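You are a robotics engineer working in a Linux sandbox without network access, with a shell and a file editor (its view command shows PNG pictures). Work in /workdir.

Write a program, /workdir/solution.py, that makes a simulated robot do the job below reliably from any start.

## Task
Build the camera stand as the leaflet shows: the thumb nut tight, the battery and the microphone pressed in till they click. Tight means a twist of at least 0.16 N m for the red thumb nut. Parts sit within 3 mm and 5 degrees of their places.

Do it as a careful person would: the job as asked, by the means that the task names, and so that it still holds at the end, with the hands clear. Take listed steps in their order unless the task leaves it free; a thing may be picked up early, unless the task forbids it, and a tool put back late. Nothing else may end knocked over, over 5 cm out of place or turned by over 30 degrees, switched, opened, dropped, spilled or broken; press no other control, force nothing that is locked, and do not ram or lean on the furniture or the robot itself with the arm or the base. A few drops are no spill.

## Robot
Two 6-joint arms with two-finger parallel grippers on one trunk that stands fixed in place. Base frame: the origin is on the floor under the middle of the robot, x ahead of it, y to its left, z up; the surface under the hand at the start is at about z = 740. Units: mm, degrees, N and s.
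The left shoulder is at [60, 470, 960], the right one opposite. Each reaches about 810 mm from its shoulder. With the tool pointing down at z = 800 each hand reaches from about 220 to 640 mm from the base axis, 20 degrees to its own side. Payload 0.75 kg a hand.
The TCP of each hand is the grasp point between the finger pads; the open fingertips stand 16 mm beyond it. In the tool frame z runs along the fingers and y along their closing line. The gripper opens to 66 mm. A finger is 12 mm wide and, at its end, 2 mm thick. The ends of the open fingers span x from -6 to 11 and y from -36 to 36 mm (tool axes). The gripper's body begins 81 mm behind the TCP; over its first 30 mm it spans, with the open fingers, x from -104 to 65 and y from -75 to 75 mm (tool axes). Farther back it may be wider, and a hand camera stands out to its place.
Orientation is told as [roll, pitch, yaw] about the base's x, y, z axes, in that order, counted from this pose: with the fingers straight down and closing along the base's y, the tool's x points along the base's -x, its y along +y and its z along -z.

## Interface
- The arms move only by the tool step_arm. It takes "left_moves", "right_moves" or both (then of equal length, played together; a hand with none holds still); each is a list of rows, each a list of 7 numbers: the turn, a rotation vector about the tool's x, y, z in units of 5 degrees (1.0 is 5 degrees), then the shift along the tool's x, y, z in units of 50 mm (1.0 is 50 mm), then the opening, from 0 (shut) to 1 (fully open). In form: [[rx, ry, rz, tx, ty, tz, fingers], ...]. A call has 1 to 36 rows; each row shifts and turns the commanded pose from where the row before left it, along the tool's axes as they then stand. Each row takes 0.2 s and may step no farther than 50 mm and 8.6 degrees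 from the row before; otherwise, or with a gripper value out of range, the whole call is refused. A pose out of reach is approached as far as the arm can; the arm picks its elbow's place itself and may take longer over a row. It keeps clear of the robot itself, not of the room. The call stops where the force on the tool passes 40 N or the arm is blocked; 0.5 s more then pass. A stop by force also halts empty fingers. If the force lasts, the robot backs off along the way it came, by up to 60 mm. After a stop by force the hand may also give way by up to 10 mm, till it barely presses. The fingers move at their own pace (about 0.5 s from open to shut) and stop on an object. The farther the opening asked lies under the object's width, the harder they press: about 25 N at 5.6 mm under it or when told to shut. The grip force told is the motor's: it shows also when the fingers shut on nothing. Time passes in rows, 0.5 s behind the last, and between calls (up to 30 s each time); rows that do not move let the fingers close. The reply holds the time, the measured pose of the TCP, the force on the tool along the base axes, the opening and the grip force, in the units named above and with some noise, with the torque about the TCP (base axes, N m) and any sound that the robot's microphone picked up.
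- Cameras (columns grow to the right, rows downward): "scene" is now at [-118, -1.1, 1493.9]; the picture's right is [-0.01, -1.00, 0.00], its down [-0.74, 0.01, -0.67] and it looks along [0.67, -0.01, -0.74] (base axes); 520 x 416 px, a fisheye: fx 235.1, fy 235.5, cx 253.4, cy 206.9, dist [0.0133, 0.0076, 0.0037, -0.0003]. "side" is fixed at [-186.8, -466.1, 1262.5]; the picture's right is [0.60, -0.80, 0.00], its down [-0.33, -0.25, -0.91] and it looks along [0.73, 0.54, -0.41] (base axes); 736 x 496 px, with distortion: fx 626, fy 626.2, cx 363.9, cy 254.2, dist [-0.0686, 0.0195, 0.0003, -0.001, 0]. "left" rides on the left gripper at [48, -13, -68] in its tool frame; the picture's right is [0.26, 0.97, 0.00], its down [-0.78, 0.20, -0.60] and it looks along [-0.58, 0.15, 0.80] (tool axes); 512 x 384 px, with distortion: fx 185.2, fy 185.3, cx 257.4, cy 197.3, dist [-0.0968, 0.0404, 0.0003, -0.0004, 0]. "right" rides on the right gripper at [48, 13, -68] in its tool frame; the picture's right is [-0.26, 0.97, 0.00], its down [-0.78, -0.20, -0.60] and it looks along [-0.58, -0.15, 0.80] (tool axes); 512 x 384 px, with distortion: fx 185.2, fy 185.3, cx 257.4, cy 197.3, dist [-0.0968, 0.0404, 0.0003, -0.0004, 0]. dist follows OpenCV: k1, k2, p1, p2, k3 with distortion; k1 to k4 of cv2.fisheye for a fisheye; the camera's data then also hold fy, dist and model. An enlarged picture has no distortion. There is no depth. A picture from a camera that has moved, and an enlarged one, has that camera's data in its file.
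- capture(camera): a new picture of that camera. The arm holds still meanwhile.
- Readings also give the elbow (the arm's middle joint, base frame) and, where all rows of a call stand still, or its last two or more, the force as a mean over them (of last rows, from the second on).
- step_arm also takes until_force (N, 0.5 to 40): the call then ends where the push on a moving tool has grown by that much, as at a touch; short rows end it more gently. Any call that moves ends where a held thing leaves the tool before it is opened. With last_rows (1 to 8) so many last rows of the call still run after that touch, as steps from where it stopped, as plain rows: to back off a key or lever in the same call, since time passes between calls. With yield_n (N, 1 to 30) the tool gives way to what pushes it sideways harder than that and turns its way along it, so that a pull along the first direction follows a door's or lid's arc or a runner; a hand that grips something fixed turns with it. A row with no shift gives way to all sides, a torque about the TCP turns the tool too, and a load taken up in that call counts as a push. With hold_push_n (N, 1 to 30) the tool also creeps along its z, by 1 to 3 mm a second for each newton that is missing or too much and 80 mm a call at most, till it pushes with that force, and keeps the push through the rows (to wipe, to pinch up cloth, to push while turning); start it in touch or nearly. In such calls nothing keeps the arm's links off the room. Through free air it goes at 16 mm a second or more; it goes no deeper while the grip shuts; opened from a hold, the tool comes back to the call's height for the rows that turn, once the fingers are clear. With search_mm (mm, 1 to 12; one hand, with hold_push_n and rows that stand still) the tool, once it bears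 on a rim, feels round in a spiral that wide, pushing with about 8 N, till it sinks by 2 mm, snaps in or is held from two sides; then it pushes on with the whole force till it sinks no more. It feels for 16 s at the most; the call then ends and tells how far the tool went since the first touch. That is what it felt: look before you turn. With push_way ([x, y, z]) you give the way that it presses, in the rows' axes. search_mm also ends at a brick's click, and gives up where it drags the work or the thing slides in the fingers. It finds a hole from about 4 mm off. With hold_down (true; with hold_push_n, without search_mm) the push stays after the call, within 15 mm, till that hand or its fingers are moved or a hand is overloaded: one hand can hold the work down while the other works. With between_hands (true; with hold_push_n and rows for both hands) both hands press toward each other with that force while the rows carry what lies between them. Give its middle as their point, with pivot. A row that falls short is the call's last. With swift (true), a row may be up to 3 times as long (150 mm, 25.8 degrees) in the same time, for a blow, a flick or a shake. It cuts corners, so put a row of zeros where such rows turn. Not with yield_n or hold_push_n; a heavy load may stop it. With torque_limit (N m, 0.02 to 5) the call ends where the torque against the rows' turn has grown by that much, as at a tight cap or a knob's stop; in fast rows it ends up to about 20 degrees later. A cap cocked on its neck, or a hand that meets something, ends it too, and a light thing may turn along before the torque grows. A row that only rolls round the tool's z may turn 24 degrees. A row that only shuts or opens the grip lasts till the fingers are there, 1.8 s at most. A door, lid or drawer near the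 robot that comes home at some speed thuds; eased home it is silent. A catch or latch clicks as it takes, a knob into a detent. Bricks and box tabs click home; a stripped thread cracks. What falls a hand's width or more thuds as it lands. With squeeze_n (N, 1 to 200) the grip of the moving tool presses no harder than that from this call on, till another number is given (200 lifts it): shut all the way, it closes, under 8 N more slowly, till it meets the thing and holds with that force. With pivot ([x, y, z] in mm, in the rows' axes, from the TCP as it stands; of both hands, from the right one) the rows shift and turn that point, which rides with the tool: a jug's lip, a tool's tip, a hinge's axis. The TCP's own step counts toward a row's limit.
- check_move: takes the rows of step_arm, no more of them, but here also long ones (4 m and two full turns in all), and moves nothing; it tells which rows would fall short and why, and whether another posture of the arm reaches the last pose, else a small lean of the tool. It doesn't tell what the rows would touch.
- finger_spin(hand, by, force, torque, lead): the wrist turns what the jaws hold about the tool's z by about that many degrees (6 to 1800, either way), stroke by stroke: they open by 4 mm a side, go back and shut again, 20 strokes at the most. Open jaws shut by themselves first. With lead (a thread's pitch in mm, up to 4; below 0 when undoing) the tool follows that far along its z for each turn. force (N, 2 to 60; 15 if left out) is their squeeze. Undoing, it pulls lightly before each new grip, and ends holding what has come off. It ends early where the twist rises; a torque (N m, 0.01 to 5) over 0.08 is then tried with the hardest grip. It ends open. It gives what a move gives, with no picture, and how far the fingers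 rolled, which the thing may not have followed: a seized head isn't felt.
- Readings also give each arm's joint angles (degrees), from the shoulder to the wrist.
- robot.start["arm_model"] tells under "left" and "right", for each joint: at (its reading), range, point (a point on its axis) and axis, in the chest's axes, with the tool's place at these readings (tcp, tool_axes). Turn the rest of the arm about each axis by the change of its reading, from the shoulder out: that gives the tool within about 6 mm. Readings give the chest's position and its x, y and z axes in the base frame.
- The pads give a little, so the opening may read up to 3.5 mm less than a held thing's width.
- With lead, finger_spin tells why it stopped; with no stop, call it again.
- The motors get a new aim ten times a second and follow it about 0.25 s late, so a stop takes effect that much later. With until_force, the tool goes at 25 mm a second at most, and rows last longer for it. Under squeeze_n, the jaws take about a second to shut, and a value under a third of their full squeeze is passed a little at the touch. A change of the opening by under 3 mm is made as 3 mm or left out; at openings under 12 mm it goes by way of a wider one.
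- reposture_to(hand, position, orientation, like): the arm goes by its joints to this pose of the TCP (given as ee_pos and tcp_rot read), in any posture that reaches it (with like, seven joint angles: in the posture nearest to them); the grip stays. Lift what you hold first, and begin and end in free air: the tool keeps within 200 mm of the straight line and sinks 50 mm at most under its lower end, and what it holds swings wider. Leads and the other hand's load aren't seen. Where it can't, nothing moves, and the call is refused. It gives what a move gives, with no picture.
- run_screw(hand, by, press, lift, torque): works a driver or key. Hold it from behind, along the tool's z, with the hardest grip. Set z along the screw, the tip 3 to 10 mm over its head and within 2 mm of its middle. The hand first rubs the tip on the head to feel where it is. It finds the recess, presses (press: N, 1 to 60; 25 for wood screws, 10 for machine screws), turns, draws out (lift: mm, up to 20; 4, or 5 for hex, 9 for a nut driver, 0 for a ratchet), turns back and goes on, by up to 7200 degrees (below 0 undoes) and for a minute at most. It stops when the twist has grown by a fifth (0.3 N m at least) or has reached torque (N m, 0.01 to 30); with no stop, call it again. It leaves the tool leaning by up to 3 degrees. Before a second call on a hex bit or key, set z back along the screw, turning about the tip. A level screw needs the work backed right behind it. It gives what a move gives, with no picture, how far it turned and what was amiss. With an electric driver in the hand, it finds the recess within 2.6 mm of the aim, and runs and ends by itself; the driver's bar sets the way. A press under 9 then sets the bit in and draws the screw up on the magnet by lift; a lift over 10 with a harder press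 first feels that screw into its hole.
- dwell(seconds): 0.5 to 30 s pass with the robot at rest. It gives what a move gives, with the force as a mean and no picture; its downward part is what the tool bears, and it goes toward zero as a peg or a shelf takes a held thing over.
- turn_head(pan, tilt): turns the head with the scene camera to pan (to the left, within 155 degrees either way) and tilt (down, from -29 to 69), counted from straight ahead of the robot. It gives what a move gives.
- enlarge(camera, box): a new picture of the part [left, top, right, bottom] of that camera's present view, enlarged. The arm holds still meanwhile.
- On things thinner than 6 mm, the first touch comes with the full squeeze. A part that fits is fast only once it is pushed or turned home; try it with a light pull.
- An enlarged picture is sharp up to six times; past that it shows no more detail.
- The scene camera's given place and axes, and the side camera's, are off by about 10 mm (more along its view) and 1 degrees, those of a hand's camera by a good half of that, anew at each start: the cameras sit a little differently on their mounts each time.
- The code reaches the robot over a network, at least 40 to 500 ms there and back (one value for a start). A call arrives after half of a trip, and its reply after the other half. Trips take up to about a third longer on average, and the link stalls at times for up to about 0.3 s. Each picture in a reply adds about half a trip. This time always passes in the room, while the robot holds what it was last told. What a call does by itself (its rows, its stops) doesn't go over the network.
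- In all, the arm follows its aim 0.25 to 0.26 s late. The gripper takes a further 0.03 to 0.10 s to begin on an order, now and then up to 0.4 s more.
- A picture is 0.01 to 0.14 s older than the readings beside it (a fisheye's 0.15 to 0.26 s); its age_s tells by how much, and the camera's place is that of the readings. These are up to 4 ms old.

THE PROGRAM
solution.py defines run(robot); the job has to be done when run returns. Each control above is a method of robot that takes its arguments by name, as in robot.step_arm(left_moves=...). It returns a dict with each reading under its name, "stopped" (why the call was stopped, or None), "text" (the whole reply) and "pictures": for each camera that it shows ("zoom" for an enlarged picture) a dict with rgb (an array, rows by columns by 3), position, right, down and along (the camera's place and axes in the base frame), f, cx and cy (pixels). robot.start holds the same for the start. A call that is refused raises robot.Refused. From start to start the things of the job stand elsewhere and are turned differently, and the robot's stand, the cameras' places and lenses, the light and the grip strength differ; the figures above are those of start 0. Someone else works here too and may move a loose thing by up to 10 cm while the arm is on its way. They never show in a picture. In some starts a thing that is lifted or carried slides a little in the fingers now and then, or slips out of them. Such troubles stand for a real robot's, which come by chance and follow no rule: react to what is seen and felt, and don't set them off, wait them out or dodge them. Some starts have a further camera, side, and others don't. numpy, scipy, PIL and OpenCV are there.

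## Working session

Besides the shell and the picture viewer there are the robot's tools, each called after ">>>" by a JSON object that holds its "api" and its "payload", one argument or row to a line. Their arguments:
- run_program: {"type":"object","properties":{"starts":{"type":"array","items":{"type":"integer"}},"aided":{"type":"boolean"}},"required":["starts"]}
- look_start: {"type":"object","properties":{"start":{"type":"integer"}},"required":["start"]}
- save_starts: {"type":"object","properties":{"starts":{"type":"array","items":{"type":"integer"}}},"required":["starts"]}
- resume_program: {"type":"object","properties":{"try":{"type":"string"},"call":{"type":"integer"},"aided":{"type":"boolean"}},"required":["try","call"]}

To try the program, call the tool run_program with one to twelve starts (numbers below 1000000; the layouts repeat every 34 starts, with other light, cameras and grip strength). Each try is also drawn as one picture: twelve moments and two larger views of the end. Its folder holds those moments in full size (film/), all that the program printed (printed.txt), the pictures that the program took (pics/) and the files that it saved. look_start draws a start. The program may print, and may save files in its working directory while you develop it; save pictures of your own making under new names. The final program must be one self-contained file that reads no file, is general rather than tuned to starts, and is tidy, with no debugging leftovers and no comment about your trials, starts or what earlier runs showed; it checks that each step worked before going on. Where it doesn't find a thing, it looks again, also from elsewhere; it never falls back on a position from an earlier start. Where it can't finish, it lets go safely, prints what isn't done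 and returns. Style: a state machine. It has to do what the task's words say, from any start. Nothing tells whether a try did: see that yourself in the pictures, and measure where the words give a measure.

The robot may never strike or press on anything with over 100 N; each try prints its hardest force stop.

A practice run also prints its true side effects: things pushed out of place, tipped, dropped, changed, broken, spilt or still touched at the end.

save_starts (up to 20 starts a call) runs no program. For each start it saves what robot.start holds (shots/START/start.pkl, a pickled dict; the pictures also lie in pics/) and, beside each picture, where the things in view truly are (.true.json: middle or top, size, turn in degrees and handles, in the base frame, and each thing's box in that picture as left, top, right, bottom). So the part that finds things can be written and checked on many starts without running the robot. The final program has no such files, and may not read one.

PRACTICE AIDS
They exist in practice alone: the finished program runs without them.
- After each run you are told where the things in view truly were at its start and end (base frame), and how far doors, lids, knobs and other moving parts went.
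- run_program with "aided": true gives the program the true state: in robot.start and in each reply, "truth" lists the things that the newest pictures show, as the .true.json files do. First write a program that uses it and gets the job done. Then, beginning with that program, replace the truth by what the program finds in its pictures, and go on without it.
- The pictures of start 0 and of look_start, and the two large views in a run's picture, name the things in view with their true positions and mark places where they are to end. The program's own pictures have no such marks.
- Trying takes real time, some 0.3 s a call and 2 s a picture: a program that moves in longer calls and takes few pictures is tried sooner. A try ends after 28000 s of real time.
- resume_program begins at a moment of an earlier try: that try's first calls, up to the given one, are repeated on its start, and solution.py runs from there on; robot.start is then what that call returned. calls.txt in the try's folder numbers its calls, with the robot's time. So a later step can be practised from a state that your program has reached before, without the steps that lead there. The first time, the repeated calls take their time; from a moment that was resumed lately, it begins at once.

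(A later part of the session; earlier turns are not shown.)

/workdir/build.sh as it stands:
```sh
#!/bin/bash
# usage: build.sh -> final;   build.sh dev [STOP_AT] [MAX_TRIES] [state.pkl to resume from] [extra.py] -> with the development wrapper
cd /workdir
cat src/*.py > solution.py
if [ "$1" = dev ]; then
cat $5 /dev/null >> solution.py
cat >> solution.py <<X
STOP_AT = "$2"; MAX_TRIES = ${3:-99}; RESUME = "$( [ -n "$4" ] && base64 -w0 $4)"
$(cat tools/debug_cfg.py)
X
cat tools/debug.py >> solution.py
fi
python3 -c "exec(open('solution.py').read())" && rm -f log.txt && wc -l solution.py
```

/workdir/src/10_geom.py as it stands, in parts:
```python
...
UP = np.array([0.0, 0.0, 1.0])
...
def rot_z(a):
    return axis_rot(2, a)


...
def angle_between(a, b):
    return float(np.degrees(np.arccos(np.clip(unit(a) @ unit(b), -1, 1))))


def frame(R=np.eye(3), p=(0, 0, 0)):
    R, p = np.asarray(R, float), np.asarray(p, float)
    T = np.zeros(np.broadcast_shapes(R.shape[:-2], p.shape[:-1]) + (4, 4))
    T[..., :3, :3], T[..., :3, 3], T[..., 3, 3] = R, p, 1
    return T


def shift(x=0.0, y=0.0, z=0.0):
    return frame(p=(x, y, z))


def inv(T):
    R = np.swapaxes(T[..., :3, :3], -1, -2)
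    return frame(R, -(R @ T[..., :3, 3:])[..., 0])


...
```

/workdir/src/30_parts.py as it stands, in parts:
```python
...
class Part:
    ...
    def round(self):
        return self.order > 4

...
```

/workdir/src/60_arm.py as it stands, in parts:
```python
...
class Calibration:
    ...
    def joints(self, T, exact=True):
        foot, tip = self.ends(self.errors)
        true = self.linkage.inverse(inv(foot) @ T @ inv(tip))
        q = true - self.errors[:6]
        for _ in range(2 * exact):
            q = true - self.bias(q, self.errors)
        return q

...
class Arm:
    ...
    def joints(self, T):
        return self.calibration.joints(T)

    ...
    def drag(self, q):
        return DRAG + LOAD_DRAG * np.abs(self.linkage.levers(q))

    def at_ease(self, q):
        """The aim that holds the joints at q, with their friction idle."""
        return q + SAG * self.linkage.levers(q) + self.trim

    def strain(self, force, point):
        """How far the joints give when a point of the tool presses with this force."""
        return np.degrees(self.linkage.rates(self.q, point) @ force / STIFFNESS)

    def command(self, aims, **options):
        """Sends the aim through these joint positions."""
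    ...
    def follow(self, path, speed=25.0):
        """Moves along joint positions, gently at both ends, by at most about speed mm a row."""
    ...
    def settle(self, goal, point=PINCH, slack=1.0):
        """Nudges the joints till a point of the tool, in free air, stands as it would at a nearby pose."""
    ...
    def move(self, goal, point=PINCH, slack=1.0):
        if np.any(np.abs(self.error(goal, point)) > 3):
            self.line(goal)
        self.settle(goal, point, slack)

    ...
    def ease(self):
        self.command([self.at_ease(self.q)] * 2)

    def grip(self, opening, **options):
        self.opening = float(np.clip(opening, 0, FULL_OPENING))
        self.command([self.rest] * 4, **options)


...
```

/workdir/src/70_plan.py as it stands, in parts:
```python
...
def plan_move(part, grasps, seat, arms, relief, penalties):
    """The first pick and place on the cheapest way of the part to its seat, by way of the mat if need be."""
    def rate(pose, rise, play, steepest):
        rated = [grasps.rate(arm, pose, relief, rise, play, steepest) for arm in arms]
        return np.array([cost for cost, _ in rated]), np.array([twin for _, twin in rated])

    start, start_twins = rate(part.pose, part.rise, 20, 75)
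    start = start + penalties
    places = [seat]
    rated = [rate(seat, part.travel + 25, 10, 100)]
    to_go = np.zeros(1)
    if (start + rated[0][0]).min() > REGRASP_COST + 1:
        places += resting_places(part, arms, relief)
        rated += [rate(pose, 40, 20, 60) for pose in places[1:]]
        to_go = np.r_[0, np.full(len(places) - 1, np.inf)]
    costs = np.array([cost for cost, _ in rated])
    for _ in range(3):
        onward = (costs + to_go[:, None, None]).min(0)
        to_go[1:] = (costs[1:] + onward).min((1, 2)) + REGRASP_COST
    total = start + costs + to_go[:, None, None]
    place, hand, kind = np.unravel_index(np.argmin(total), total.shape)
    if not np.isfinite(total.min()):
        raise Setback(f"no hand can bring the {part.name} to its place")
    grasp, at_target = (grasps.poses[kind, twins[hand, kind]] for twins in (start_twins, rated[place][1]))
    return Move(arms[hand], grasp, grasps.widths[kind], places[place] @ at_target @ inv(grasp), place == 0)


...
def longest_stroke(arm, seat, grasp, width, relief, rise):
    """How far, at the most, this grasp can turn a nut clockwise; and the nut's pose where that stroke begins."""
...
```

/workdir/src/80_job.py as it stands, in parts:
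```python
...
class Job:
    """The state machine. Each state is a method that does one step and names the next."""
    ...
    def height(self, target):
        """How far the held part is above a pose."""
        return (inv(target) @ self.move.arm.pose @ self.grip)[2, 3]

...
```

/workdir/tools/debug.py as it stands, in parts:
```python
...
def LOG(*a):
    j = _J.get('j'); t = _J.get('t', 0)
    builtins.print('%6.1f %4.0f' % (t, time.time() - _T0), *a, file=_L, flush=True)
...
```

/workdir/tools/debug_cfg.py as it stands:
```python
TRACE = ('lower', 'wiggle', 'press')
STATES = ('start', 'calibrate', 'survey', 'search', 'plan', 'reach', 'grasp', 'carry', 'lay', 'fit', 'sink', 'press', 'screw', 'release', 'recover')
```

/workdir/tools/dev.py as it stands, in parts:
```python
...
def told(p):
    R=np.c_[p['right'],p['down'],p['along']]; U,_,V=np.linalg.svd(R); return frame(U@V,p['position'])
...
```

```bash
cd /workdir && sed -i 's/inv(grasp), place == 0)/inv(grasp), bool(place == 0))/' src/70_plan.py && ./build.sh dev "thumb nut" 2 && grep -v "fit#.*XXXX" runs/021_start0/log.txt | cut -c1-220 | head -50; pip list 2>/dev/null | grep -i -E "flake|lint|mujoco|numba"
```

```text
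2105 solution.py
   0.0    2 == start  call None
  17.6   17 == calibrate  call 5
  42.5   32   fit#1 hand[ 1.6  0.9 -0.3  0.4  0.1 -0.8] ? 0.75/1032
  42.5   32   fit#2 hand[ 1.5  1.4  0.2  0.5  0.1 -0.6] ? 0.68/919
  42.5   33   fit#3 hand[-7.7 20.4 10.9 -1.2  1.8  2.2] brd 0.84/1714
  42.5   34   fit#4 hand[-7.7 20.5 10.8 -1.2  1.8  2.2] brd 0.84/1713
  42.5   34   fit#5 hand[-2.   1.1 -1.3 -0.2 -0.2  0. ] brd 0.80/2325
  42.5   34   fit#6 hand[-2.   1.1 -1.3 -0.2 -0.2  0. ] brd 0.80/2325
  42.5   35   fit#7 hand[0.7 1.7 0.4 0.2 0.2 0.1] brd 0.81/2501
  42.5   35   fit#8 hand[0.7 1.7 0.4 0.2 0.2 0.1] brd 0.81/2500
  78.5   55   fit#9 hand[-0.1  3.5  2.  -0.6  0.3  0.7] ? 0.72/1164
  78.5   55   fit#10 hand[-0.3  3.6  1.7 -0.6  0.5  0.8] ? 0.74/1205
  78.5   56   fit#11 hand[-3.4 15.8  9.7  2.9  1.2 -2.6] brd 0.91/2312
  78.5   57   fit#12 hand[-3.4 15.8  9.7  2.9  1.2 -2.6] brd 0.90/2305
  78.5   57   fit#13 hand[ 1.5  1.3  1.6 -0.3  0.5 -0.2] brd 0.86/3034
  78.5   57   fit#14 hand[ 1.6  1.3  1.6 -0.3  0.5 -0.2] brd 0.86/3037
  78.5   57   fit#15 hand[-3.   0.2 -1.8  0.2 -0.9 -0.2] brd 0.84/2329
  78.5   57   fit#16 hand[-3.   0.2 -1.8  0.2 -0.9 -0.2] brd 0.84/2329
  92.9   63   mount [ 1.47  1.38  0.16  0.51  0.1  -0.57] errors [-0.8 -0.5  0.6  1.9  1.2  0.2  0.   0.2 -0.2 -0.  -0.6  0.  -5.3 15.3  5.9 -0.3 -0.3  0.5 -0.1  0.1 -0.  -0.  -0.  -0. ]
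  92.9   63   mount [-0.28  3.55  1.73 -0.59  0.45  0.8 ] errors [-0.  -0.2 -0.5  2.9  0.1  1.4  0.   0.1  0.1  0.   0.   0.  -1.6  7.3  4.   0.2 -0.  -0.  -0.   0.2  0.   0.1  0.   0. ]
  92.9   63 == survey  call 16
  92.9   68   weigh#0 column 0.71 [ 75.3 362.    9.2] t0.1 y0 moved 0.4 0.1
  92.9   71   find ring light 0.86 [  38.4 -247.2    9.5] t0.5 y0
  92.9  107   find arm 0.73 [-52.3 234.8   9.2] t0.2 y0
  92.9  112   find camera 0.55 [-183.5   -1.1    0. ] t0.3 y144
  92.9  121   find battery 0.82 [-95.6 350.7   9.7] t2.1 y-106
  92.9  124   find thumb nut 0.71 [ 179.  -196.8    0.4] t1.7 y0
  92.9  152   find microphone 0.66 [ 58.  -99.4  21.8] t91.2 y9
  92.9  157   find counterweight 0.68 [-112.2 -269.3    9.3] t1.1 y1
  92.9  157   survey#17
  92.9  157 == plan battery call 16
  92.9  157   move left w 26 final tilts 6 8 [ 15.  25. 114.   7.  39. -99.] [40. 54. 57. -7. 63. 42.]
  92.9  157 == reach battery call 16
 132.6  174   fit#18 hand[-0.2 -0.7  1.1 -0.3  0.3  0.2] brd 0.81/3503
 132.6  175   weigh#19 battery 0.70 [-96.1 352.4  11.8] t0.4 y-107 moved 2.7 1.9
 137.6  179   fit#20 hand[-0.6 -0.  -1.   0.   0.  -0.1] brd 0.78/2975
 137.6  179   weigh#21 battery 0.57 [-96.1 352.3  10.6] t0.8 y-107 moved 1.2 0.6
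 144.1  182   settle l from [-0.7 -0.7 -0.2 -0.2 -0.1 -0.7] to [-0.5  0.3  0.   0.   0.   0.1] calls 1
 144.1  182 == grasp battery call 20
 148.7  186 == carry battery call 22
 160.1  196 Traceback (most recent call last):
  File "solution.py", line 2101, in run
    try: j.run()
         ~~~~~^^
  File "solution.py", line 1550, in run
    state = state()
  File "solution.py", line 2082, in g
    _save(self, name); LOG('==', name, self.part.name if self.part else '', 'call', _J.get('n')); r = f(self)
                                                                                                      ~^^^^^^
  File "solution.py", line 1864, in carry
```

>>> {"api": "run_program", "payload": {
  "starts": [1,6]
}}

```text
start 1: the program ran to its end; ended at 401 s after 189 calls; force stops 0; side effects: none; picture: runs/022_start1/film.png
truly, at the start (base frame, mm): square column middle [598.0, 472.0, 836.0], turned -90.0 degrees; black arm middle [521.0, 345.0, 767.0], turned 0.0 degrees; steel counterweight middle [356.0, -323.0, 752.0], turned 2.0 degrees; ring light middle [632.0, -235.0, 758.0], turned -24.0 degrees; blue camera middle [652.0, 162.0, 770.0], turned -68.0 degrees; orange battery middle [522.0, 555.0, 753.0], turned -157.0 degrees; red thumb nut middle [345.0, -257.0, 747.0], turned -40.0 degrees; microphone middle [419.0, -187.0, 761.0], turned -177.0 degrees; steel foot middle [518.0, 113.0, 771.0], turned -90.0 degrees; project board middle [523.0, 110.0, 759.0], turned -90.0 degrees
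truly, at the end (base frame, mm): square column middle [519.0, 154.0, 846.0], turned -90.0 degrees; black arm middle [519.0, 102.0, 916.0], turned -90.0 degrees; steel counterweight middle [356.0, -323.0, 752.0], turned 2.0 degrees; ring light middle [632.0, -235.0, 758.0], turned -24.0 degrees; blue camera middle [652.0, 162.0, 770.0], turned -68.0 degrees; orange battery middle [518.0, 217.0, 772.0], turned 91.0 degrees; red thumb nut middle [345.0, -257.0, 747.0], turned -40.0 degrees; microphone middle [419.0, -190.0, 761.0], turned -88.0 degrees
seated ['batt', 'colu', 'arm'] tries [1, 1, 1, 1, 0, 0, 0, 0] real 358

start 6: the program ran to its end; ended at 381 s after 190 calls; force stops 0; side effects: none; picture: runs/022_start6/film.png
truly, at the start (base frame, mm): square column middle [598.0, 322.0, 836.0], turned -90.0 degrees; black arm middle [521.0, 195.0, 767.0], turned 0.0 degrees; steel counterweight middle [408.0, -445.0, 758.0], turned 135.0 degrees; ring light middle [585.0, -265.0, 758.0], turned -90.0 degrees; blue camera middle [377.0, -295.0, 770.0], turned 58.0 degrees; orange battery middle [530.0, 313.0, 762.0], turned 77.0 degrees; red thumb nut middle [357.0, -81.0, 747.0], turned 101.0 degrees; microphone middle [418.0, -378.0, 761.0], turned -24.0 degrees; steel foot middle [518.0, -37.0, 771.0], turned -90.0 degrees; project board middle [523.0, -40.0, 759.0], turned -90.0 degrees
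truly, at the end (base frame, mm): square column middle [518.0, 4.0, 846.0], turned -90.0 degrees; black arm middle [518.0, -47.0, 916.0], turned -90.0 degrees; steel counterweight middle [408.0, -445.0, 758.0], turned 135.0 degrees; ring light middle [585.0, -265.0, 758.0], turned -90.0 degrees; blue camera middle [377.0, -295.0, 770.0], turned 58.0 degrees; orange battery middle [518.0, 67.0, 772.0], turned -91.0 degrees; red thumb nut middle [357.0, -81.0, 747.0], turned 101.0 degrees; microphone middle [416.0, -381.0, 761.0], turned -113.0 degrees
seated ['batt', 'colu', 'arm'] tries [1, 1, 1, 1, 0, 0, 0, 0] real 347
```

```bash
cd /workdir && sed -n '32,200p' runs/022_start1/log.txt | cut -c1-230
```

```text
  90.3   94   move left w 26 final tilts 4 0 [-10.  37.  94.  -6.  47. 111.] [29. 47. 70. -0. 63. 31.]
  90.3   94 == reach battery call 16
 128.6  110   fit#18 hand[-0.3  7.4  6.   0.5 -0.1 -0.2] brd 0.86/1648
 128.6  110   weigh#19 battery 0.51 [  4.9 445.5  11.8] t3.7 y-67 moved 11.9 7.8
 133.4  114   fit#20 hand[-2.6  0.1 -4.4  1.2  0.5 -0. ] brd 0.86/1662
 133.4  114   weigh#21 battery 0.60 [  6.1 447.4  12.1] t4.5 y-67 moved 2.2 5.1
 139.0  116   settle l from [ 0.  -0.6  0.3 -0.2  0.1 -0.4] to [ 0.  -0.1  0.3  0.   0.2  0. ] calls 1
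 139.0  116 == grasp battery call 20
 143.4  119 == carry battery call 22
 154.9  129   fit#22 hand[-1.1  0.  -3.9 -0.8  0.9 -0.5] scene[ 0.2  0.7 -0.2 -0.1  0.1 -0. ] grip[-1.5 -0.4 -4.  -1.8  2.5  0. ] brd 0.78/5785 batt 0.75/2273
 154.9  129   held: off [-5.  -0.5 24.  -2.6  4.2 -0.7] target moved [0. 0. 0. 0. 0. 0.] grip [0.5 0.2 4.1 1.8 2.5 0. ] w 25.2
 154.9  129 == fit battery call 24
 163.0  136   fit#23 hand[-0.4 -0.2  1.1  0.4 -0.2  0.3] scene[-0.3  0.4 -0.2 -0.1  0.1 -0. ] grip[-0.4 -0.4 -0.5 -1.9  0.1  0.2] brd 0.74/6191 batt 0.74/2266
 163.0  136   held: off [-1.1 -0.7 16.2  0.3 -0.2  0.7] target moved [0. 0. 0. 0. 0. 0.] grip [ 0.9  0.3  4.5  1.9  2.6 -0.3] w 25.2
 167.2  138   settle l from [ 0.2  0.1  0.2 -0.2  0.3 -0.2] to [ 0.2  0.1  0.2 -0.2  0.3 -0.2] calls 0
 177.9  150     lower z 10.7 10.3 7.6 6.6 4.7 3.3 2.6 2.5 2.4 | Fz 1 2 1 3 0 2 6 10 13
 177.9  150       end [0.4 0.1 2.4] [-0.  -0.4  0.1] F [-5.6  2.2 12.7] M [0.21 0.4  0.01] w 25.2
 177.9  155     ! step_arm None ['heard: snap']
 181.6  155     wiggle z 0.3 | Fz 7
 181.6  155       end [0.3 0.2 0.3] [0.1 0.  0.2] F [ 1.1 -1.5  7. ] M [0.36 0.04 0.09] w 25.2
 181.6  155 == press battery call 38
 184.2  158     press z 0.2 0.2 | Fz 10 11
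 184.2  158       end [0.4 0.1 0.2] [-0.   0.   0.3] F [-7.1  3.7 11.1] M [-0.09 -0.19  0.02] w 25.2
 184.2  158 == release battery call 40
 190.3  164   fit#24 hand[ 0.3 -0.  -0.  -0.1  0.2 -0.1] scene[-0.2  0.5 -0.2 -0.1  0.1 -0. ] brd 0.73/7851
 190.3  165   weigh#25 battery 0.84 [ -5.3 107.1  21.2] t1.2 y-179 moved 2.2 1.3
 190.3  165   weigh#26 battery 0.83 [ -4.9 107.2  21.2] t1.6 y-179 moved 2.0 1.6
 190.3  165 == survey battery call 43
 203.3  174   weigh#0 column 0.73 [ 74.8 361.7   9.2] t0.3 y-0 moved 0.4 0.5
 203.3  174   weigh#0 ring light 0.83 [ 109.2 -345.2    8.6] t0.3 y3 moved 1.1 0.2
 203.3  175   weigh#0 arm 0.78 [-51.9 234.6   9.5] t0.2 y0 moved 0.5 0.1
 203.3  176   find camera 0.42 [129.4  52.1   9.1] t0.6 y113
 203.3  177   weigh#0 battery 0.51 [ -4.2 106.   19.2] t1.7 y-179 moved 1.1 1.4
 203.3  177   weigh#0 thumb nut 0.74 [-178.7 -367.3    0.2] t2.6 y-1 moved 0.3 0.3
 203.3  178   weigh#0 microphone 0.64 [-135.6 -301.5   24. ] t92.6 y67 moved 3.4 1.8
 203.3  178   weigh#0 counterweight 0.84 [-167.3 -432.9    0. ] t0.6 y0 moved 0.2 0.0
 203.3  178   survey#27
 203.3  178 == plan column call 45
 203.3  178   move left w 20 final tilts 8 8 [-0. 37. 70. -1. 66.  3.] [36. 42. 59. -6. 74. 41.]
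 203.3  178 == reach column call 45
 218.1  186   fit#28 hand[-3.3  2.8 -3.  -0.3  0.9 -0.1] brd 0.83/1856
 218.1  187   weigh#29 column 0.37 [ 73.4 361.2  10.2] t1.0 y0 moved 2.1 1.0
 222.9  190   fit#30 hand[-0.5  0.4 -0.6 -0.2  0.  -0.1] brd 0.78/1587
 222.9  191   weigh#31 column 0.38 [ 75.7 362.2  10.5] t0.0 y0 moved 2.5 1.0
 230.4  193   settle l from [-0.4  1.4  0.9 -0.  -0.   0.2] to [-0.1 -0.5  0.8 -0.5  0.   0. ] calls 2
 230.4  193 == grasp column call 50
 235.2  198 == carry column call 52
 242.1  209   fit#32 hand[ 1.9 -1.   1.8 -0.1  0.   0.1] scene[ 0.2  0.8 -0.1 -0.1  0.1  0. ] battery[-0.4  0.1  0.3  0.1 -0.5  0.1] grip[ 1.6 -1.2  0.9 -0.6 -0.5 -0.1] brd 0.74/6460 batt 0.77/988 colu 0.67/2272
 242.1  209   held: off [ 2.4 -2.  62.9 -0.5 -0.5  0.1] target moved [-0.  0.  0.  0.  0.  0.] grip [-0.6  0.1 -0.8  0.6 -0.5 -0. ] w 19.5
 242.1  209 == fit column call 53
 250.3  217   fit#33 hand[ 0.1 -0.1 -0.2  0.  -0.1  0. ] scene[-0.3  0.3  0.  -0.1  0.1  0. ] battery[-0.1 -0.   0.2  0.2 -0.5  0.2] grip[-0.3 -1.1 -0.1 -0.5 -0.1 -0. ] brd 0.73/6422 batt 0.75/1013 colu 0.65/2172
 250.3  217   held: off [-0.3 -0.4 36.3  0.2 -0.1 -0.1] target moved [0. 0. 0. 0. 0. 0.] grip [-0.2  0.  -0.8  0.5 -0.6 -0.1] w 19.5
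 265.6  227   settle l from [ 0.3  0.4  0.7 -0.2  0.1  0.1] to [ 0.5  1.8 -0.5  0.   0.1  0.1] calls 8
 289.6  256     lower z 36.2 35.0 32.4 31.9 29.1 28.1 24.3 23.3 20.1 16.4 16.2 13.4 10.8 8.6 5.7 2.8 0.9 0.8 0.9 0.9 | Fz -0 1 0 1 1 2 7 9 13
 289.6  256       end [ 2.  -0.5  0.9] [ 0.2 -0.5 -0.1] F [ 0.8 -1.7 13.4] M [0.25 0.46 0.04] w 19.5
 289.6  256 == sink column call 84
 289.6  256 == release column call 84
 295.8  264   fit#34 hand[-0.2 -0.1 -0.1 -0.1 -0.3  0. ] scene[-0.2  0.3  0.1 -0.   0.1  0. ] battery[ 0.6  0.3  0.   0.5 -0.7  0.6] brd 0.77/8709 batt 0.78/1379
 295.8  265   weigh#35 column 0.43 [-4.1 45.  20.2] t0.9 y0 moved 1.5 0.9
 295.8  265   weigh#36 column 0.43 [-4.  45.  20.3] t0.9 y0 moved 1.3 0.5
 295.8  265 == survey column call 87
 310.4  274   weigh#0 column 0.48 [-5.1 44.8 19. ] t0.4 y-1 moved 0.1 1.0
 310.4  274   weigh#0 ring light 0.83 [ 109.1 -345.2    8.7] t0.2 y3 moved 1.0 0.1
 310.4  275   weigh#0 arm 0.79 [-52.  234.6   9.5] t0.2 y0 moved 0.5 0.1
 310.4  275   weigh#0 camera 0.65 [129.3  53.3   8.9] t1.9 y115 moved 1.2 2.1
 310.4  276   weigh#0 battery 0.51 [ -4.2 105.9  19.2] t1.7 y-179 moved 1.1 1.3
 310.4  276   weigh#0 thumb nut 0.73 [-178.7 -367.3    0.2] t2.6 y-1 moved 0.3 0.2
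 310.4  276   weigh#0 microphone 0.67 [-135.4 -301.6   23.6] t92.1 y73 moved 3.6 2.4
 310.4  277   weigh#0 counterweight 0.84 [-167.3 -432.9    0. ] t0.6 y0 moved 0.2 0.1
 310.4  277   survey#37
 310.4  277 == plan arm call 89
 310.4  277   move left w 30 final tilts 8 8 [ 18.  31. 106.  -5.  37.  25.] [ 33.  43.  52.   5.  82. -55.]
 310.4  277 == reach arm call 89
 323.6  284   fit#38 hand[-1.  -1.3 -1.9 -0.2  0.2 -0. ] battery[-0.7  0.2  0.3  0.1 -0.1  0.3] brd 0.90/2247 batt 0.47/45
 323.6  285   weigh#39 arm 0.65 [-52.1 234.9   9.2] t0.4 y-0 moved 0.5 0.3
 328.6  288   fit#40 hand[-0.2 -0.2 -0.5  0.   0.1  0.1] brd 0.87/1327
 328.6  289   weigh#41 arm 0.64 [-52.3 234.6   9.3] t0.1 y-0 moved 0.4 0.4
 336.1  292   settle l from [ 0.6 -1.  -0.4  0.1  0.1 -0. ] to [-0.5 -0.3 -0.2  0.4  0.3 -0.5] calls 2
 336.1  292 == grasp arm call 94
 340.5  295 == carry arm call 96
 347.1  304   fit#42 hand[ 1.  -1.2  0.4 -0.3  0.  -0.1] scene[-0.5  0.4  0.2 -0.1  0.   0. ] battery[-1.1 -1.   0.   0.3 -0.4  0.2] column[ 0.1 -0.4  0.1  0.1  0.   0.3] grip[-0.3  1.4  0.1  0.1 -0.3 -0.6] brd 0.75/4544 batt 0.66
 347.1  304   held: off [ 0.9  0.5 45.4 -0.2 -0.2 -0.8] target moved [ 0.  -0.3  0.1  0.1  0.   0.3] grip [ 1.3 -0.3 -0.3 -0.2  0.1  0.6] w 29.3
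 347.1  304 == fit arm call 97
 353.9  311   fit#43 hand[-0.2  0.   0.  -0.   0.   0. ] scene[-0.4  0.3  0.2 -0.1  0.   0. ] battery[-1.  -1.1 -0.   0.4 -0.5  0.3] column[ 0.1 -0.5  0.   0.2 -0.  -0. ] grip[ 0.2 -0.5 -0.3  0.1 -0.2 -0.5] brd 0.74/5321 batt 0.65
 353.9  311   held: off [-0.   0.3 23.1  0.2  0.1  0.5] target moved [ 0.1 -0.2 -0.1  0.1 -0.  -0.3] grip [ 0.8  0.2  0.  -0.2  0.2  0.5] w 29.3
 358.0  312   settle l from [ 0.  -0.4  1.9 -0.2 -0.1 -0.5] to [ 0.1  0.4 -0.   0.1 -0.1  0. ] calls 1
 376.0  332     lower z 25.0 23.1 18.0 17.9 17.7 15.5 14.2 13.5 8.4 7.0 4.4 2.2 1.3 1.2 1.3 | Fz 1 2 -2 1 0 0 3 4 12
 376.0  332       end [ 1.6 -1.2  1.3] [-0.3 -0.5  0.1] F [ 5.4 -3.2 11.9] M [ 0.41  0.34 -0.03] w 29.3
 379.6  337     wiggle z 0.9 | Fz 10
 379.6  337       end [ 1.9 -1.8  0.9] [-0.2 -0.2  0. ] F [ 7.  -3.2 10.1] M [ 0.15  0.3  -0.07] w 29.3
 379.6  337 == sink arm call 116
 379.6  337 == release arm call 116
 385.8  344   fit#44 hand[ 0.3  0.3  0.4 -0.2 -0.  -0.1] scene[-0.4  0.2  0.2 -0.   0.   0. ] battery[-1.1 -0.5  0.2  0.2 -0.6  0.3] column[ 1.4 -1.9 -0.1  0.8  0.6  0.1] brd 0.76/6183 batt 0.70/450 colu 0.68/773
 385.8  345   weigh#45 arm 0.60 [ -4.1  43.  160.2] t2.1 y-90 moved 1.4 1.2
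 385.8  345   weigh#46 arm 0.61 [ -4.2  43.  160.2] t2.0 y-90 moved 1.2 2.2
 385.8  345 == survey arm call 119
 399.2  353   weigh#0 column 0.47 [-6.1 45.4 19.3] t2.1 y-0 moved 1.3 1.1
 399.2  353   weigh#0 ring light 0.82 [ 109.3 -345.2    8.6] t0.2 y3 moved 1.2 0.0
 399.2  354   weigh#0 arm 0.62 [ -3.3  42.9 159.7] t2.4 y-90 moved 0.8 1.6
 399.2  354   weigh#0 camera 0.29 [130.3  53.    9.1] t2.6 y114 moved 1.3 2.2
 399.2  355   weigh#0 battery 0.35 [ -4.9 108.4  19.9] t0.7 y174 moved 1.7 6.3
 399.2  357   find battery 0.25 [ -80.7 -520.4   26.7] t77.3 y76
 399.2  357   weigh#0 thumb nut 0.79 [-178.8 -367.4    0.2] t2.7 y-0 moved 0.3 0.4
 399.2  358   weigh#0 microphone 0.69 [-135.5 -301.6   23.6] t92.2 y72 moved 3.6 2.3
 399.2  358   weigh#0 counterweight 0.83 [-167.5 -433.1    0.1] t0.3 y0 moved 0.3 0.4
 399.2  358   survey#47
 399.2  358 END {'battery': '[ -5.  106.9  19. ] t0.0 y-180', 'column': '[-5.  44.8 19. ] t0.0 y0', 'arm': '[ -5.   44.8 159. ] t0.0 y-90', 'thumb nut': '[-178.8 -367.3    0.5] t2.3 y-1', 'counterweight': '[-167.4 -432.8    0.2] t
```

```bash
cd /workdir && cat > exp/screw1.py <<'X'

def _screw(self):
    arm, part = self.move.arm, self.part
    relief = self.relief()
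    np.set_printoptions(precision=2, suppress=True, linewidth=200)
    def tell():
        r = self.rig.robot.capture(camera=arm.name)
        for t in r.get('truth', []):
            if 'nut' in str(t): LOG('   truth', t)
    tell()
    slipping = 0
    for stroke in range(14):
        held = arm.pose @ self.grip
        axis = shift(*(self.move.target[:3, 3] * [1, 1, 0]), ) if 0 else None
        z = self.height(self.move.target)
        base = self.move.target @ shift(z=z)
        span, begin = longest_stroke(arm, base, inv(self.grip), self.move.width, relief, 0)
        if stroke == 0:
            ang = np.degrees(np.arctan2(*(inv(begin) @ held)[1::-1, 0]))
            LOG('first', span, ang); span = span + (ang if ang < 30 else ang - 360); begin = begin @ frame(rot_z(ang))
        else:
            arm.ease(); arm.grip(self.move.width + 14)
            back = (np.degrees(np.arctan2(*(inv(held) @ begin)[1::-1, 0])) + 20) % 360 - 20
            arm.follow(arm.joints(begin @ frame(rot_z(np.linspace(-back, 0, 40))) @ inv(self.grip)), 40)
            arm.settle(begin @ inv(self.grip)); arm.grip(0); LOG('regrip', back, span, arm.width)
        a, tip = 0, self.grip[:3, 3]
        while a < span - 1:
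            step = min(20, span - a)
            z = self.height(self.move.target)
            zb = (inv(self.move.target) @ begin)[2, 3]
            path = arm.joints(begin @ shift(z=z - zb) @ frame(rot_z(-np.linspace(a, a + step, 5))) @ inv(self.grip))
            way = np.clip(np.diff(path, axis=0) / 0.05, -1, 1)
            aims = arm.at_ease(path[1:]) + way * arm.drag(path[1:]) + arm.strain(-2 * UP, tip)
            arm.command(np.r_[aims, aims[[-1]]])
            a += step
            D = inv(begin) @ arm.pose @ self.grip
            lag = (np.degrees(np.arctan2(D[1, 0], D[0, 0])) + a + 180) % 360 - 180
            LOG('  s%d a%3.0f z%.1f xy' % (stroke, a, self.height(self.move.target)), (begin[:3, :3] @ D[:3, 3])[:2].round(1), 'tilt %.1f lag %.1f' % (angle_between(D[:3, 2], UP), lag), 'e6 %.2f' % (arm.rest - arm.q)[5], 'F', arm.force, 'M', arm.torque, 'Mroll %.2f' % (arm.torque @ arm.told[:3, 2]), 'w', arm.width)
            slipping += abs(arm.torque @ arm.told[:3, 2]) > 0.3
            if slipping > 4: break
        tell()
        if slipping > 4: break
    return self.release
Job.screw = _screw
X
./build.sh dev "counterweight" 2 "" exp/screw1.py
```

```text
2149 solution.py
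```

>>> {"api": "run_program", "payload": {
  "starts": [1,6],
  "aided": true
}}

```text
start 1: the program ran to its end; ended at 547 s after 259 calls; force stops 1, the hardest at 40 N; side effects: none; picture: runs/023_start1/film.png
truly, at the start (base frame, mm): square column middle [598.0, 472.0, 836.0], turned -90.0 degrees; black arm middle [521.0, 345.0, 767.0], turned 0.0 degrees; steel counterweight middle [356.0, -323.0, 752.0], turned 2.0 degrees; ring light middle [632.0, -235.0, 758.0], turned -24.0 degrees; blue camera middle [652.0, 162.0, 770.0], turned -68.0 degrees; orange battery middle [522.0, 555.0, 753.0], turned -157.0 degrees; red thumb nut middle [345.0, -257.0, 747.0], turned -40.0 degrees; microphone middle [419.0, -187.0, 761.0], turned -177.0 degrees; steel foot middle [518.0, 113.0, 771.0], turned -90.0 degrees; project board middle [523.0, 110.0, 759.0], turned -90.0 degrees
truly, at the end (base frame, mm): square column middle [518.0, 154.0, 846.0], turned -90.0 degrees; black arm middle [518.0, 102.0, 916.0], turned -90.0 degrees; steel counterweight middle [356.0, -323.0, 752.0], turned 2.0 degrees; ring light middle [632.0, -235.0, 758.0], turned -24.0 degrees; blue camera middle [652.0, 162.0, 770.0], turned -68.0 degrees; orange battery middle [518.0, 217.0, 772.0], turned 90.0 degrees; red thumb nut middle [402.0, -11.0, 756.0], turned -130.0 degrees; microphone middle [419.0, -183.0, 761.0], turned 93.0 degrees
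Setback: the right arm was stopped: stopped in row 3 (right hand): the force on the tool passed its limit at 40 N (the readings are from after the stop); the commanded pose is now the measured one.
seated ['batt', 'colu', 'arm'] tries [1, 1, 1, 3, 0, 0, 0, 0] real 419

start 6: the program ran to its end; ended at 902 s after 477 calls; force stops 3, the hardest at 47 N; side effects: none; picture: runs/023_start6/film.png
truly, at the start (base frame, mm): square column middle [598.0, 322.0, 836.0], turned -90.0 degrees; black arm middle [521.0, 195.0, 767.0], turned 0.0 degrees; steel counterweight middle [408.0, -445.0, 758.0], turned 135.0 degrees; ring light middle [585.0, -265.0, 758.0], turned -90.0 degrees; blue camera middle [377.0, -295.0, 770.0], turned 58.0 degrees; orange battery middle [530.0, 313.0, 762.0], turned 77.0 degrees; red thumb nut middle [357.0, -81.0, 747.0], turned 101.0 degrees; microphone middle [418.0, -378.0, 761.0], turned -24.0 degrees; steel foot middle [518.0, -37.0, 771.0], turned -90.0 degrees; project board middle [523.0, -40.0, 759.0], turned -90.0 degrees
truly, at the end (base frame, mm): square column middle [486.0, 177.0, 779.0], turned 165.0 degrees; black arm middle [422.0, 120.0, 803.0], turned 166.0 degrees; steel counterweight middle [408.0, -445.0, 758.0], turned 135.0 degrees; ring light middle [585.0, -265.0, 758.0], turned -90.0 degrees; blue camera middle [377.0, -295.0, 770.0], turned 58.0 degrees; orange battery middle [518.0, 67.0, 772.0], turned -89.0 degrees; red thumb nut middle [467.0, 95.0, 798.0], turned -18.0 degrees; microphone middle [416.0, -381.0, 761.0], turned -113.0 degrees
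Setback: the thumb nut does not sit right.
Setback: the left arm was stopped: stopped in row 4 (left hand): the force on the tool passed its limit at 40 N (the readings are from after the stop); the commanded pose is now the measured one.
Setback: the left arm was stopped: stopped in row 12 (left hand): the force on the tool passed its limit at 43 N (the readings are from after the stop); the commanded pose is now the measured one.
Setback: the left arm was stopped: stopped in row 8 (left hand): the force on the tool passed its limit at 47 N (the readings are from after the stop); the commanded pose is now the measured one.
The column has come off.
Setback: no hand can bring the column to its place.
seated ['batt'] tries [1, 3, 1, 2, 0, 0, 0, 0] real 831
```

```bash
cd /workdir && awk '/== plan thumb/{f=1} f' runs/023_start1/log.txt | grep -v -E "weigh#0|survey#" | cut -c1-250 | head -70
```

```text
 415.7  333 == plan thumb nut call 134
 415.7  334   move right w 30 RELAY [-120. -120.    9.] t0.0 y150 tilts 2 0 [ 36.  26. 117.   4.  39.   9.] [  52.   59.   50.    4.   71. -123.]
 415.7  334 == reach thumb nut call 134
 429.6  340   fit#48 hand[-4.   3.1  4.1  0.   0.6  0.3] brd 0.93/1605
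 429.6  340   weigh#49 thumb nut 0.66 [-177.3 -366.7   -1.5] t1.7 y0 moved 2.6 3.8
 434.9  344   fit#50 hand[-2.5 -0.3  2.4 -0.1  0.4  0. ] brd 0.91/1285
 434.9  344   weigh#51 thumb nut 0.64 [-177.8 -367.1   -0. ] t2.8 y1 moved 1.6 1.2
 442.4  347     ! step_arm stopped in row 3 (right hand): the force on the tool passed its limit at 40 N (the readings are from after the stop); the commanded pose is now the measured one ['stops so far: 1, the hardest at 40 N', 'stopped in row 3 (ri
 443.6  347 PRINT Setback: the right arm was stopped: stopped in row 3 (right hand): the force on the tool passed its limit at 40 N (the readings are from after the stop); the commanded pose is now the measured one.
 443.6  347 == recover thumb nut call 140
 443.6  348     ! step_arm None ['stops so far: 1, the hardest at 40 N']
 445.0  349     ! step_arm None ['stops so far: 1, the hardest at 40 N']
 446.6  350     ! step_arm None ['stops so far: 1, the hardest at 40 N']
 450.0  350 == survey thumb nut call 143
 450.0  350     ! reposture_to None ['stops so far: 1, the hardest at 40 N']
 451.1  353     ! step_arm None ['stops so far: 1, the hardest at 40 N']
 459.1  359 == plan thumb nut call 145
 459.1  359   move right w 30 RELAY [-120. -120.    9.] t0.0 y-90 tilts 5 8 [  34.   28.  117.    7.   40. -145.] [ 50.  55.  58.   9.  61. -37.]
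 459.1  359 == reach thumb nut call 145
 459.1  364     ! step_arm None ['stops so far: 1, the hardest at 40 N']
 472.8  365     ! step_arm None ['stops so far: 1, the hardest at 40 N']
 476.0  367   fit#53 hand[ 3.3  1.2 -0.7  0.4 -0.4  0. ] brd 0.95/1433
 476.0  367   weigh#54 thumb nut 0.58 [-180.3 -366.2   -3.6] t3.7 y2 moved 4.5 6.3
 476.0  369     ! step_arm None ['stops so far: 1, the hardest at 40 N']
 481.0  371   fit#55 hand[ 0.7  0.2 -0.3  0.1  0.  -0.1] brd 0.95/1354
 481.0  371   weigh#56 thumb nut 0.60 [-179.4 -366.3   -2.1] t0.4 y1 moved 1.8 3.8
 481.0  373     ! step_arm None ['stops so far: 1, the hardest at 40 N']
 485.4  373     ! step_arm None ['stops so far: 1, the hardest at 40 N']
 487.0  374     ! step_arm None ['stops so far: 1, the hardest at 40 N']
 488.6  375     ! step_arm None ['stops so far: 1, the hardest at 40 N']
 490.2  375     ! step_arm None ['stops so far: 1, the hardest at 40 N']
 491.8  376     ! step_arm None ['stops so far: 1, the hardest at 40 N']
 493.3  377     ! step_arm None ['stops so far: 1, the hardest at 40 N']
 494.9  377     ! step_arm None ['stops so far: 1, the hardest at 40 N']
 496.6  378     ! step_arm None ['stops so far: 1, the hardest at 40 N']
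 498.1  378   settle r from [-1.3 -0.9 -2.6 -0.4  0.1  0.1] to [-1.6 -1.  -2.2 -0.7 -0.1  0.1] calls 8
 498.1  378 == grasp thumb nut call 157
 498.1  379     ! step_arm None ['stops so far: 1, the hardest at 40 N']
 499.7  382     ! step_arm None ['stops so far: 1, the hardest at 40 N']
 502.6  382 == carry thumb nut call 159
 502.6  387     ! step_arm None ['stops so far: 1, the hardest at 40 N']
 510.7  388     ! step_arm None ['stops so far: 1, the hardest at 40 N']
 511.9  390   fit#57 hand[ 0.2 -0.9  0.7  0.1  0.4  0.2] battery[ 0.  -0.1 -0.5  0.1 -0.1  0. ] grip[ 0.7  2.3 -3.4  0.9  2.3  0.1] brd 0.82/1884 batt 0.63/57 thum 0.47/634
 511.9  391   fit#58 battery[ 0.  -0.1 -0.5  0.1 -0.1  0. ] grip[ 0.7  2.5 -3.5  1.   2.   0. ] brd 0.82/1885 batt 0.66/59 thum 0.46/623
 511.9  391   held: off [-4.   0.5 26.5  0.   3.3 -0. ] target moved [0. 0. 0. 0. 0. 0.] grip [-1.8 -1.1  3.6 -2.3 -0.9  0.2] w 28.8
 511.9  391 == lay thumb nut call 161
 511.9  393     ! step_arm None ['stops so far: 1, the hardest at 40 N']
 516.5  394     ! step_arm None ['stops so far: 1, the hardest at 40 N']
 518.0  395     ! step_arm None ['stops so far: 1, the hardest at 40 N']
 519.2  396     ! step_arm None ['stops so far: 1, the hardest at 40 N']
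 520.4  397     ! step_arm None ['stops so far: 1, the hardest at 40 N']
 521.6  399     ! step_arm None ['stops so far: 1, the hardest at 40 N']
 522.8  401     ! step_arm None ['stops so far: 1, the hardest at 40 N']
 524.0  402     ! step_arm None ['stops so far: 1, the hardest at 40 N']
 525.1  404     ! step_arm None ['stops so far: 1, the hardest at 40 N']
 526.3  404     lower z -0.8 -0.7 -1.3 -1.3 -1.5 -1.6 -1.6 | Fz 1 2 4 6 8 8 9
 526.3  404       end [ 0.9  0.9 -1.6] [-0.2 -0.4 -0.2] F [-5.  -8.1  9.1] M [-0.15  0.19  0.02] w 28.8
 526.3  406     ! step_arm None ['stops so far: 1, the hardest at 40 N']
 527.5  407     ! step_arm None ['stops so far: 1, the hardest at 40 N']
 529.1  408     ! step_arm None ['stops so far: 1, the hardest at 40 N']
 532.5  408 == survey thumb nut call 173
 532.5  411     ! step_arm None ['stops so far: 1, the hardest at 40 N']
 540.6  413     ! step_arm None ['stops so far: 1, the hardest at 40 N']
 545.8  419 END {'battery': '[ -5.  106.9  19. ] t0.0 y-180', 'column': '[-5.  44.8 19. ] t0.0 y0', 'arm': '[ -5.   44.8 159. ] t0.0 y-90', 'thumb nut': '[-120. -120.    9.] t0.0 y-90', 'counterweight': '[-167.5 -432.8    0.2] t0.7 y1', 'ring light':
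```

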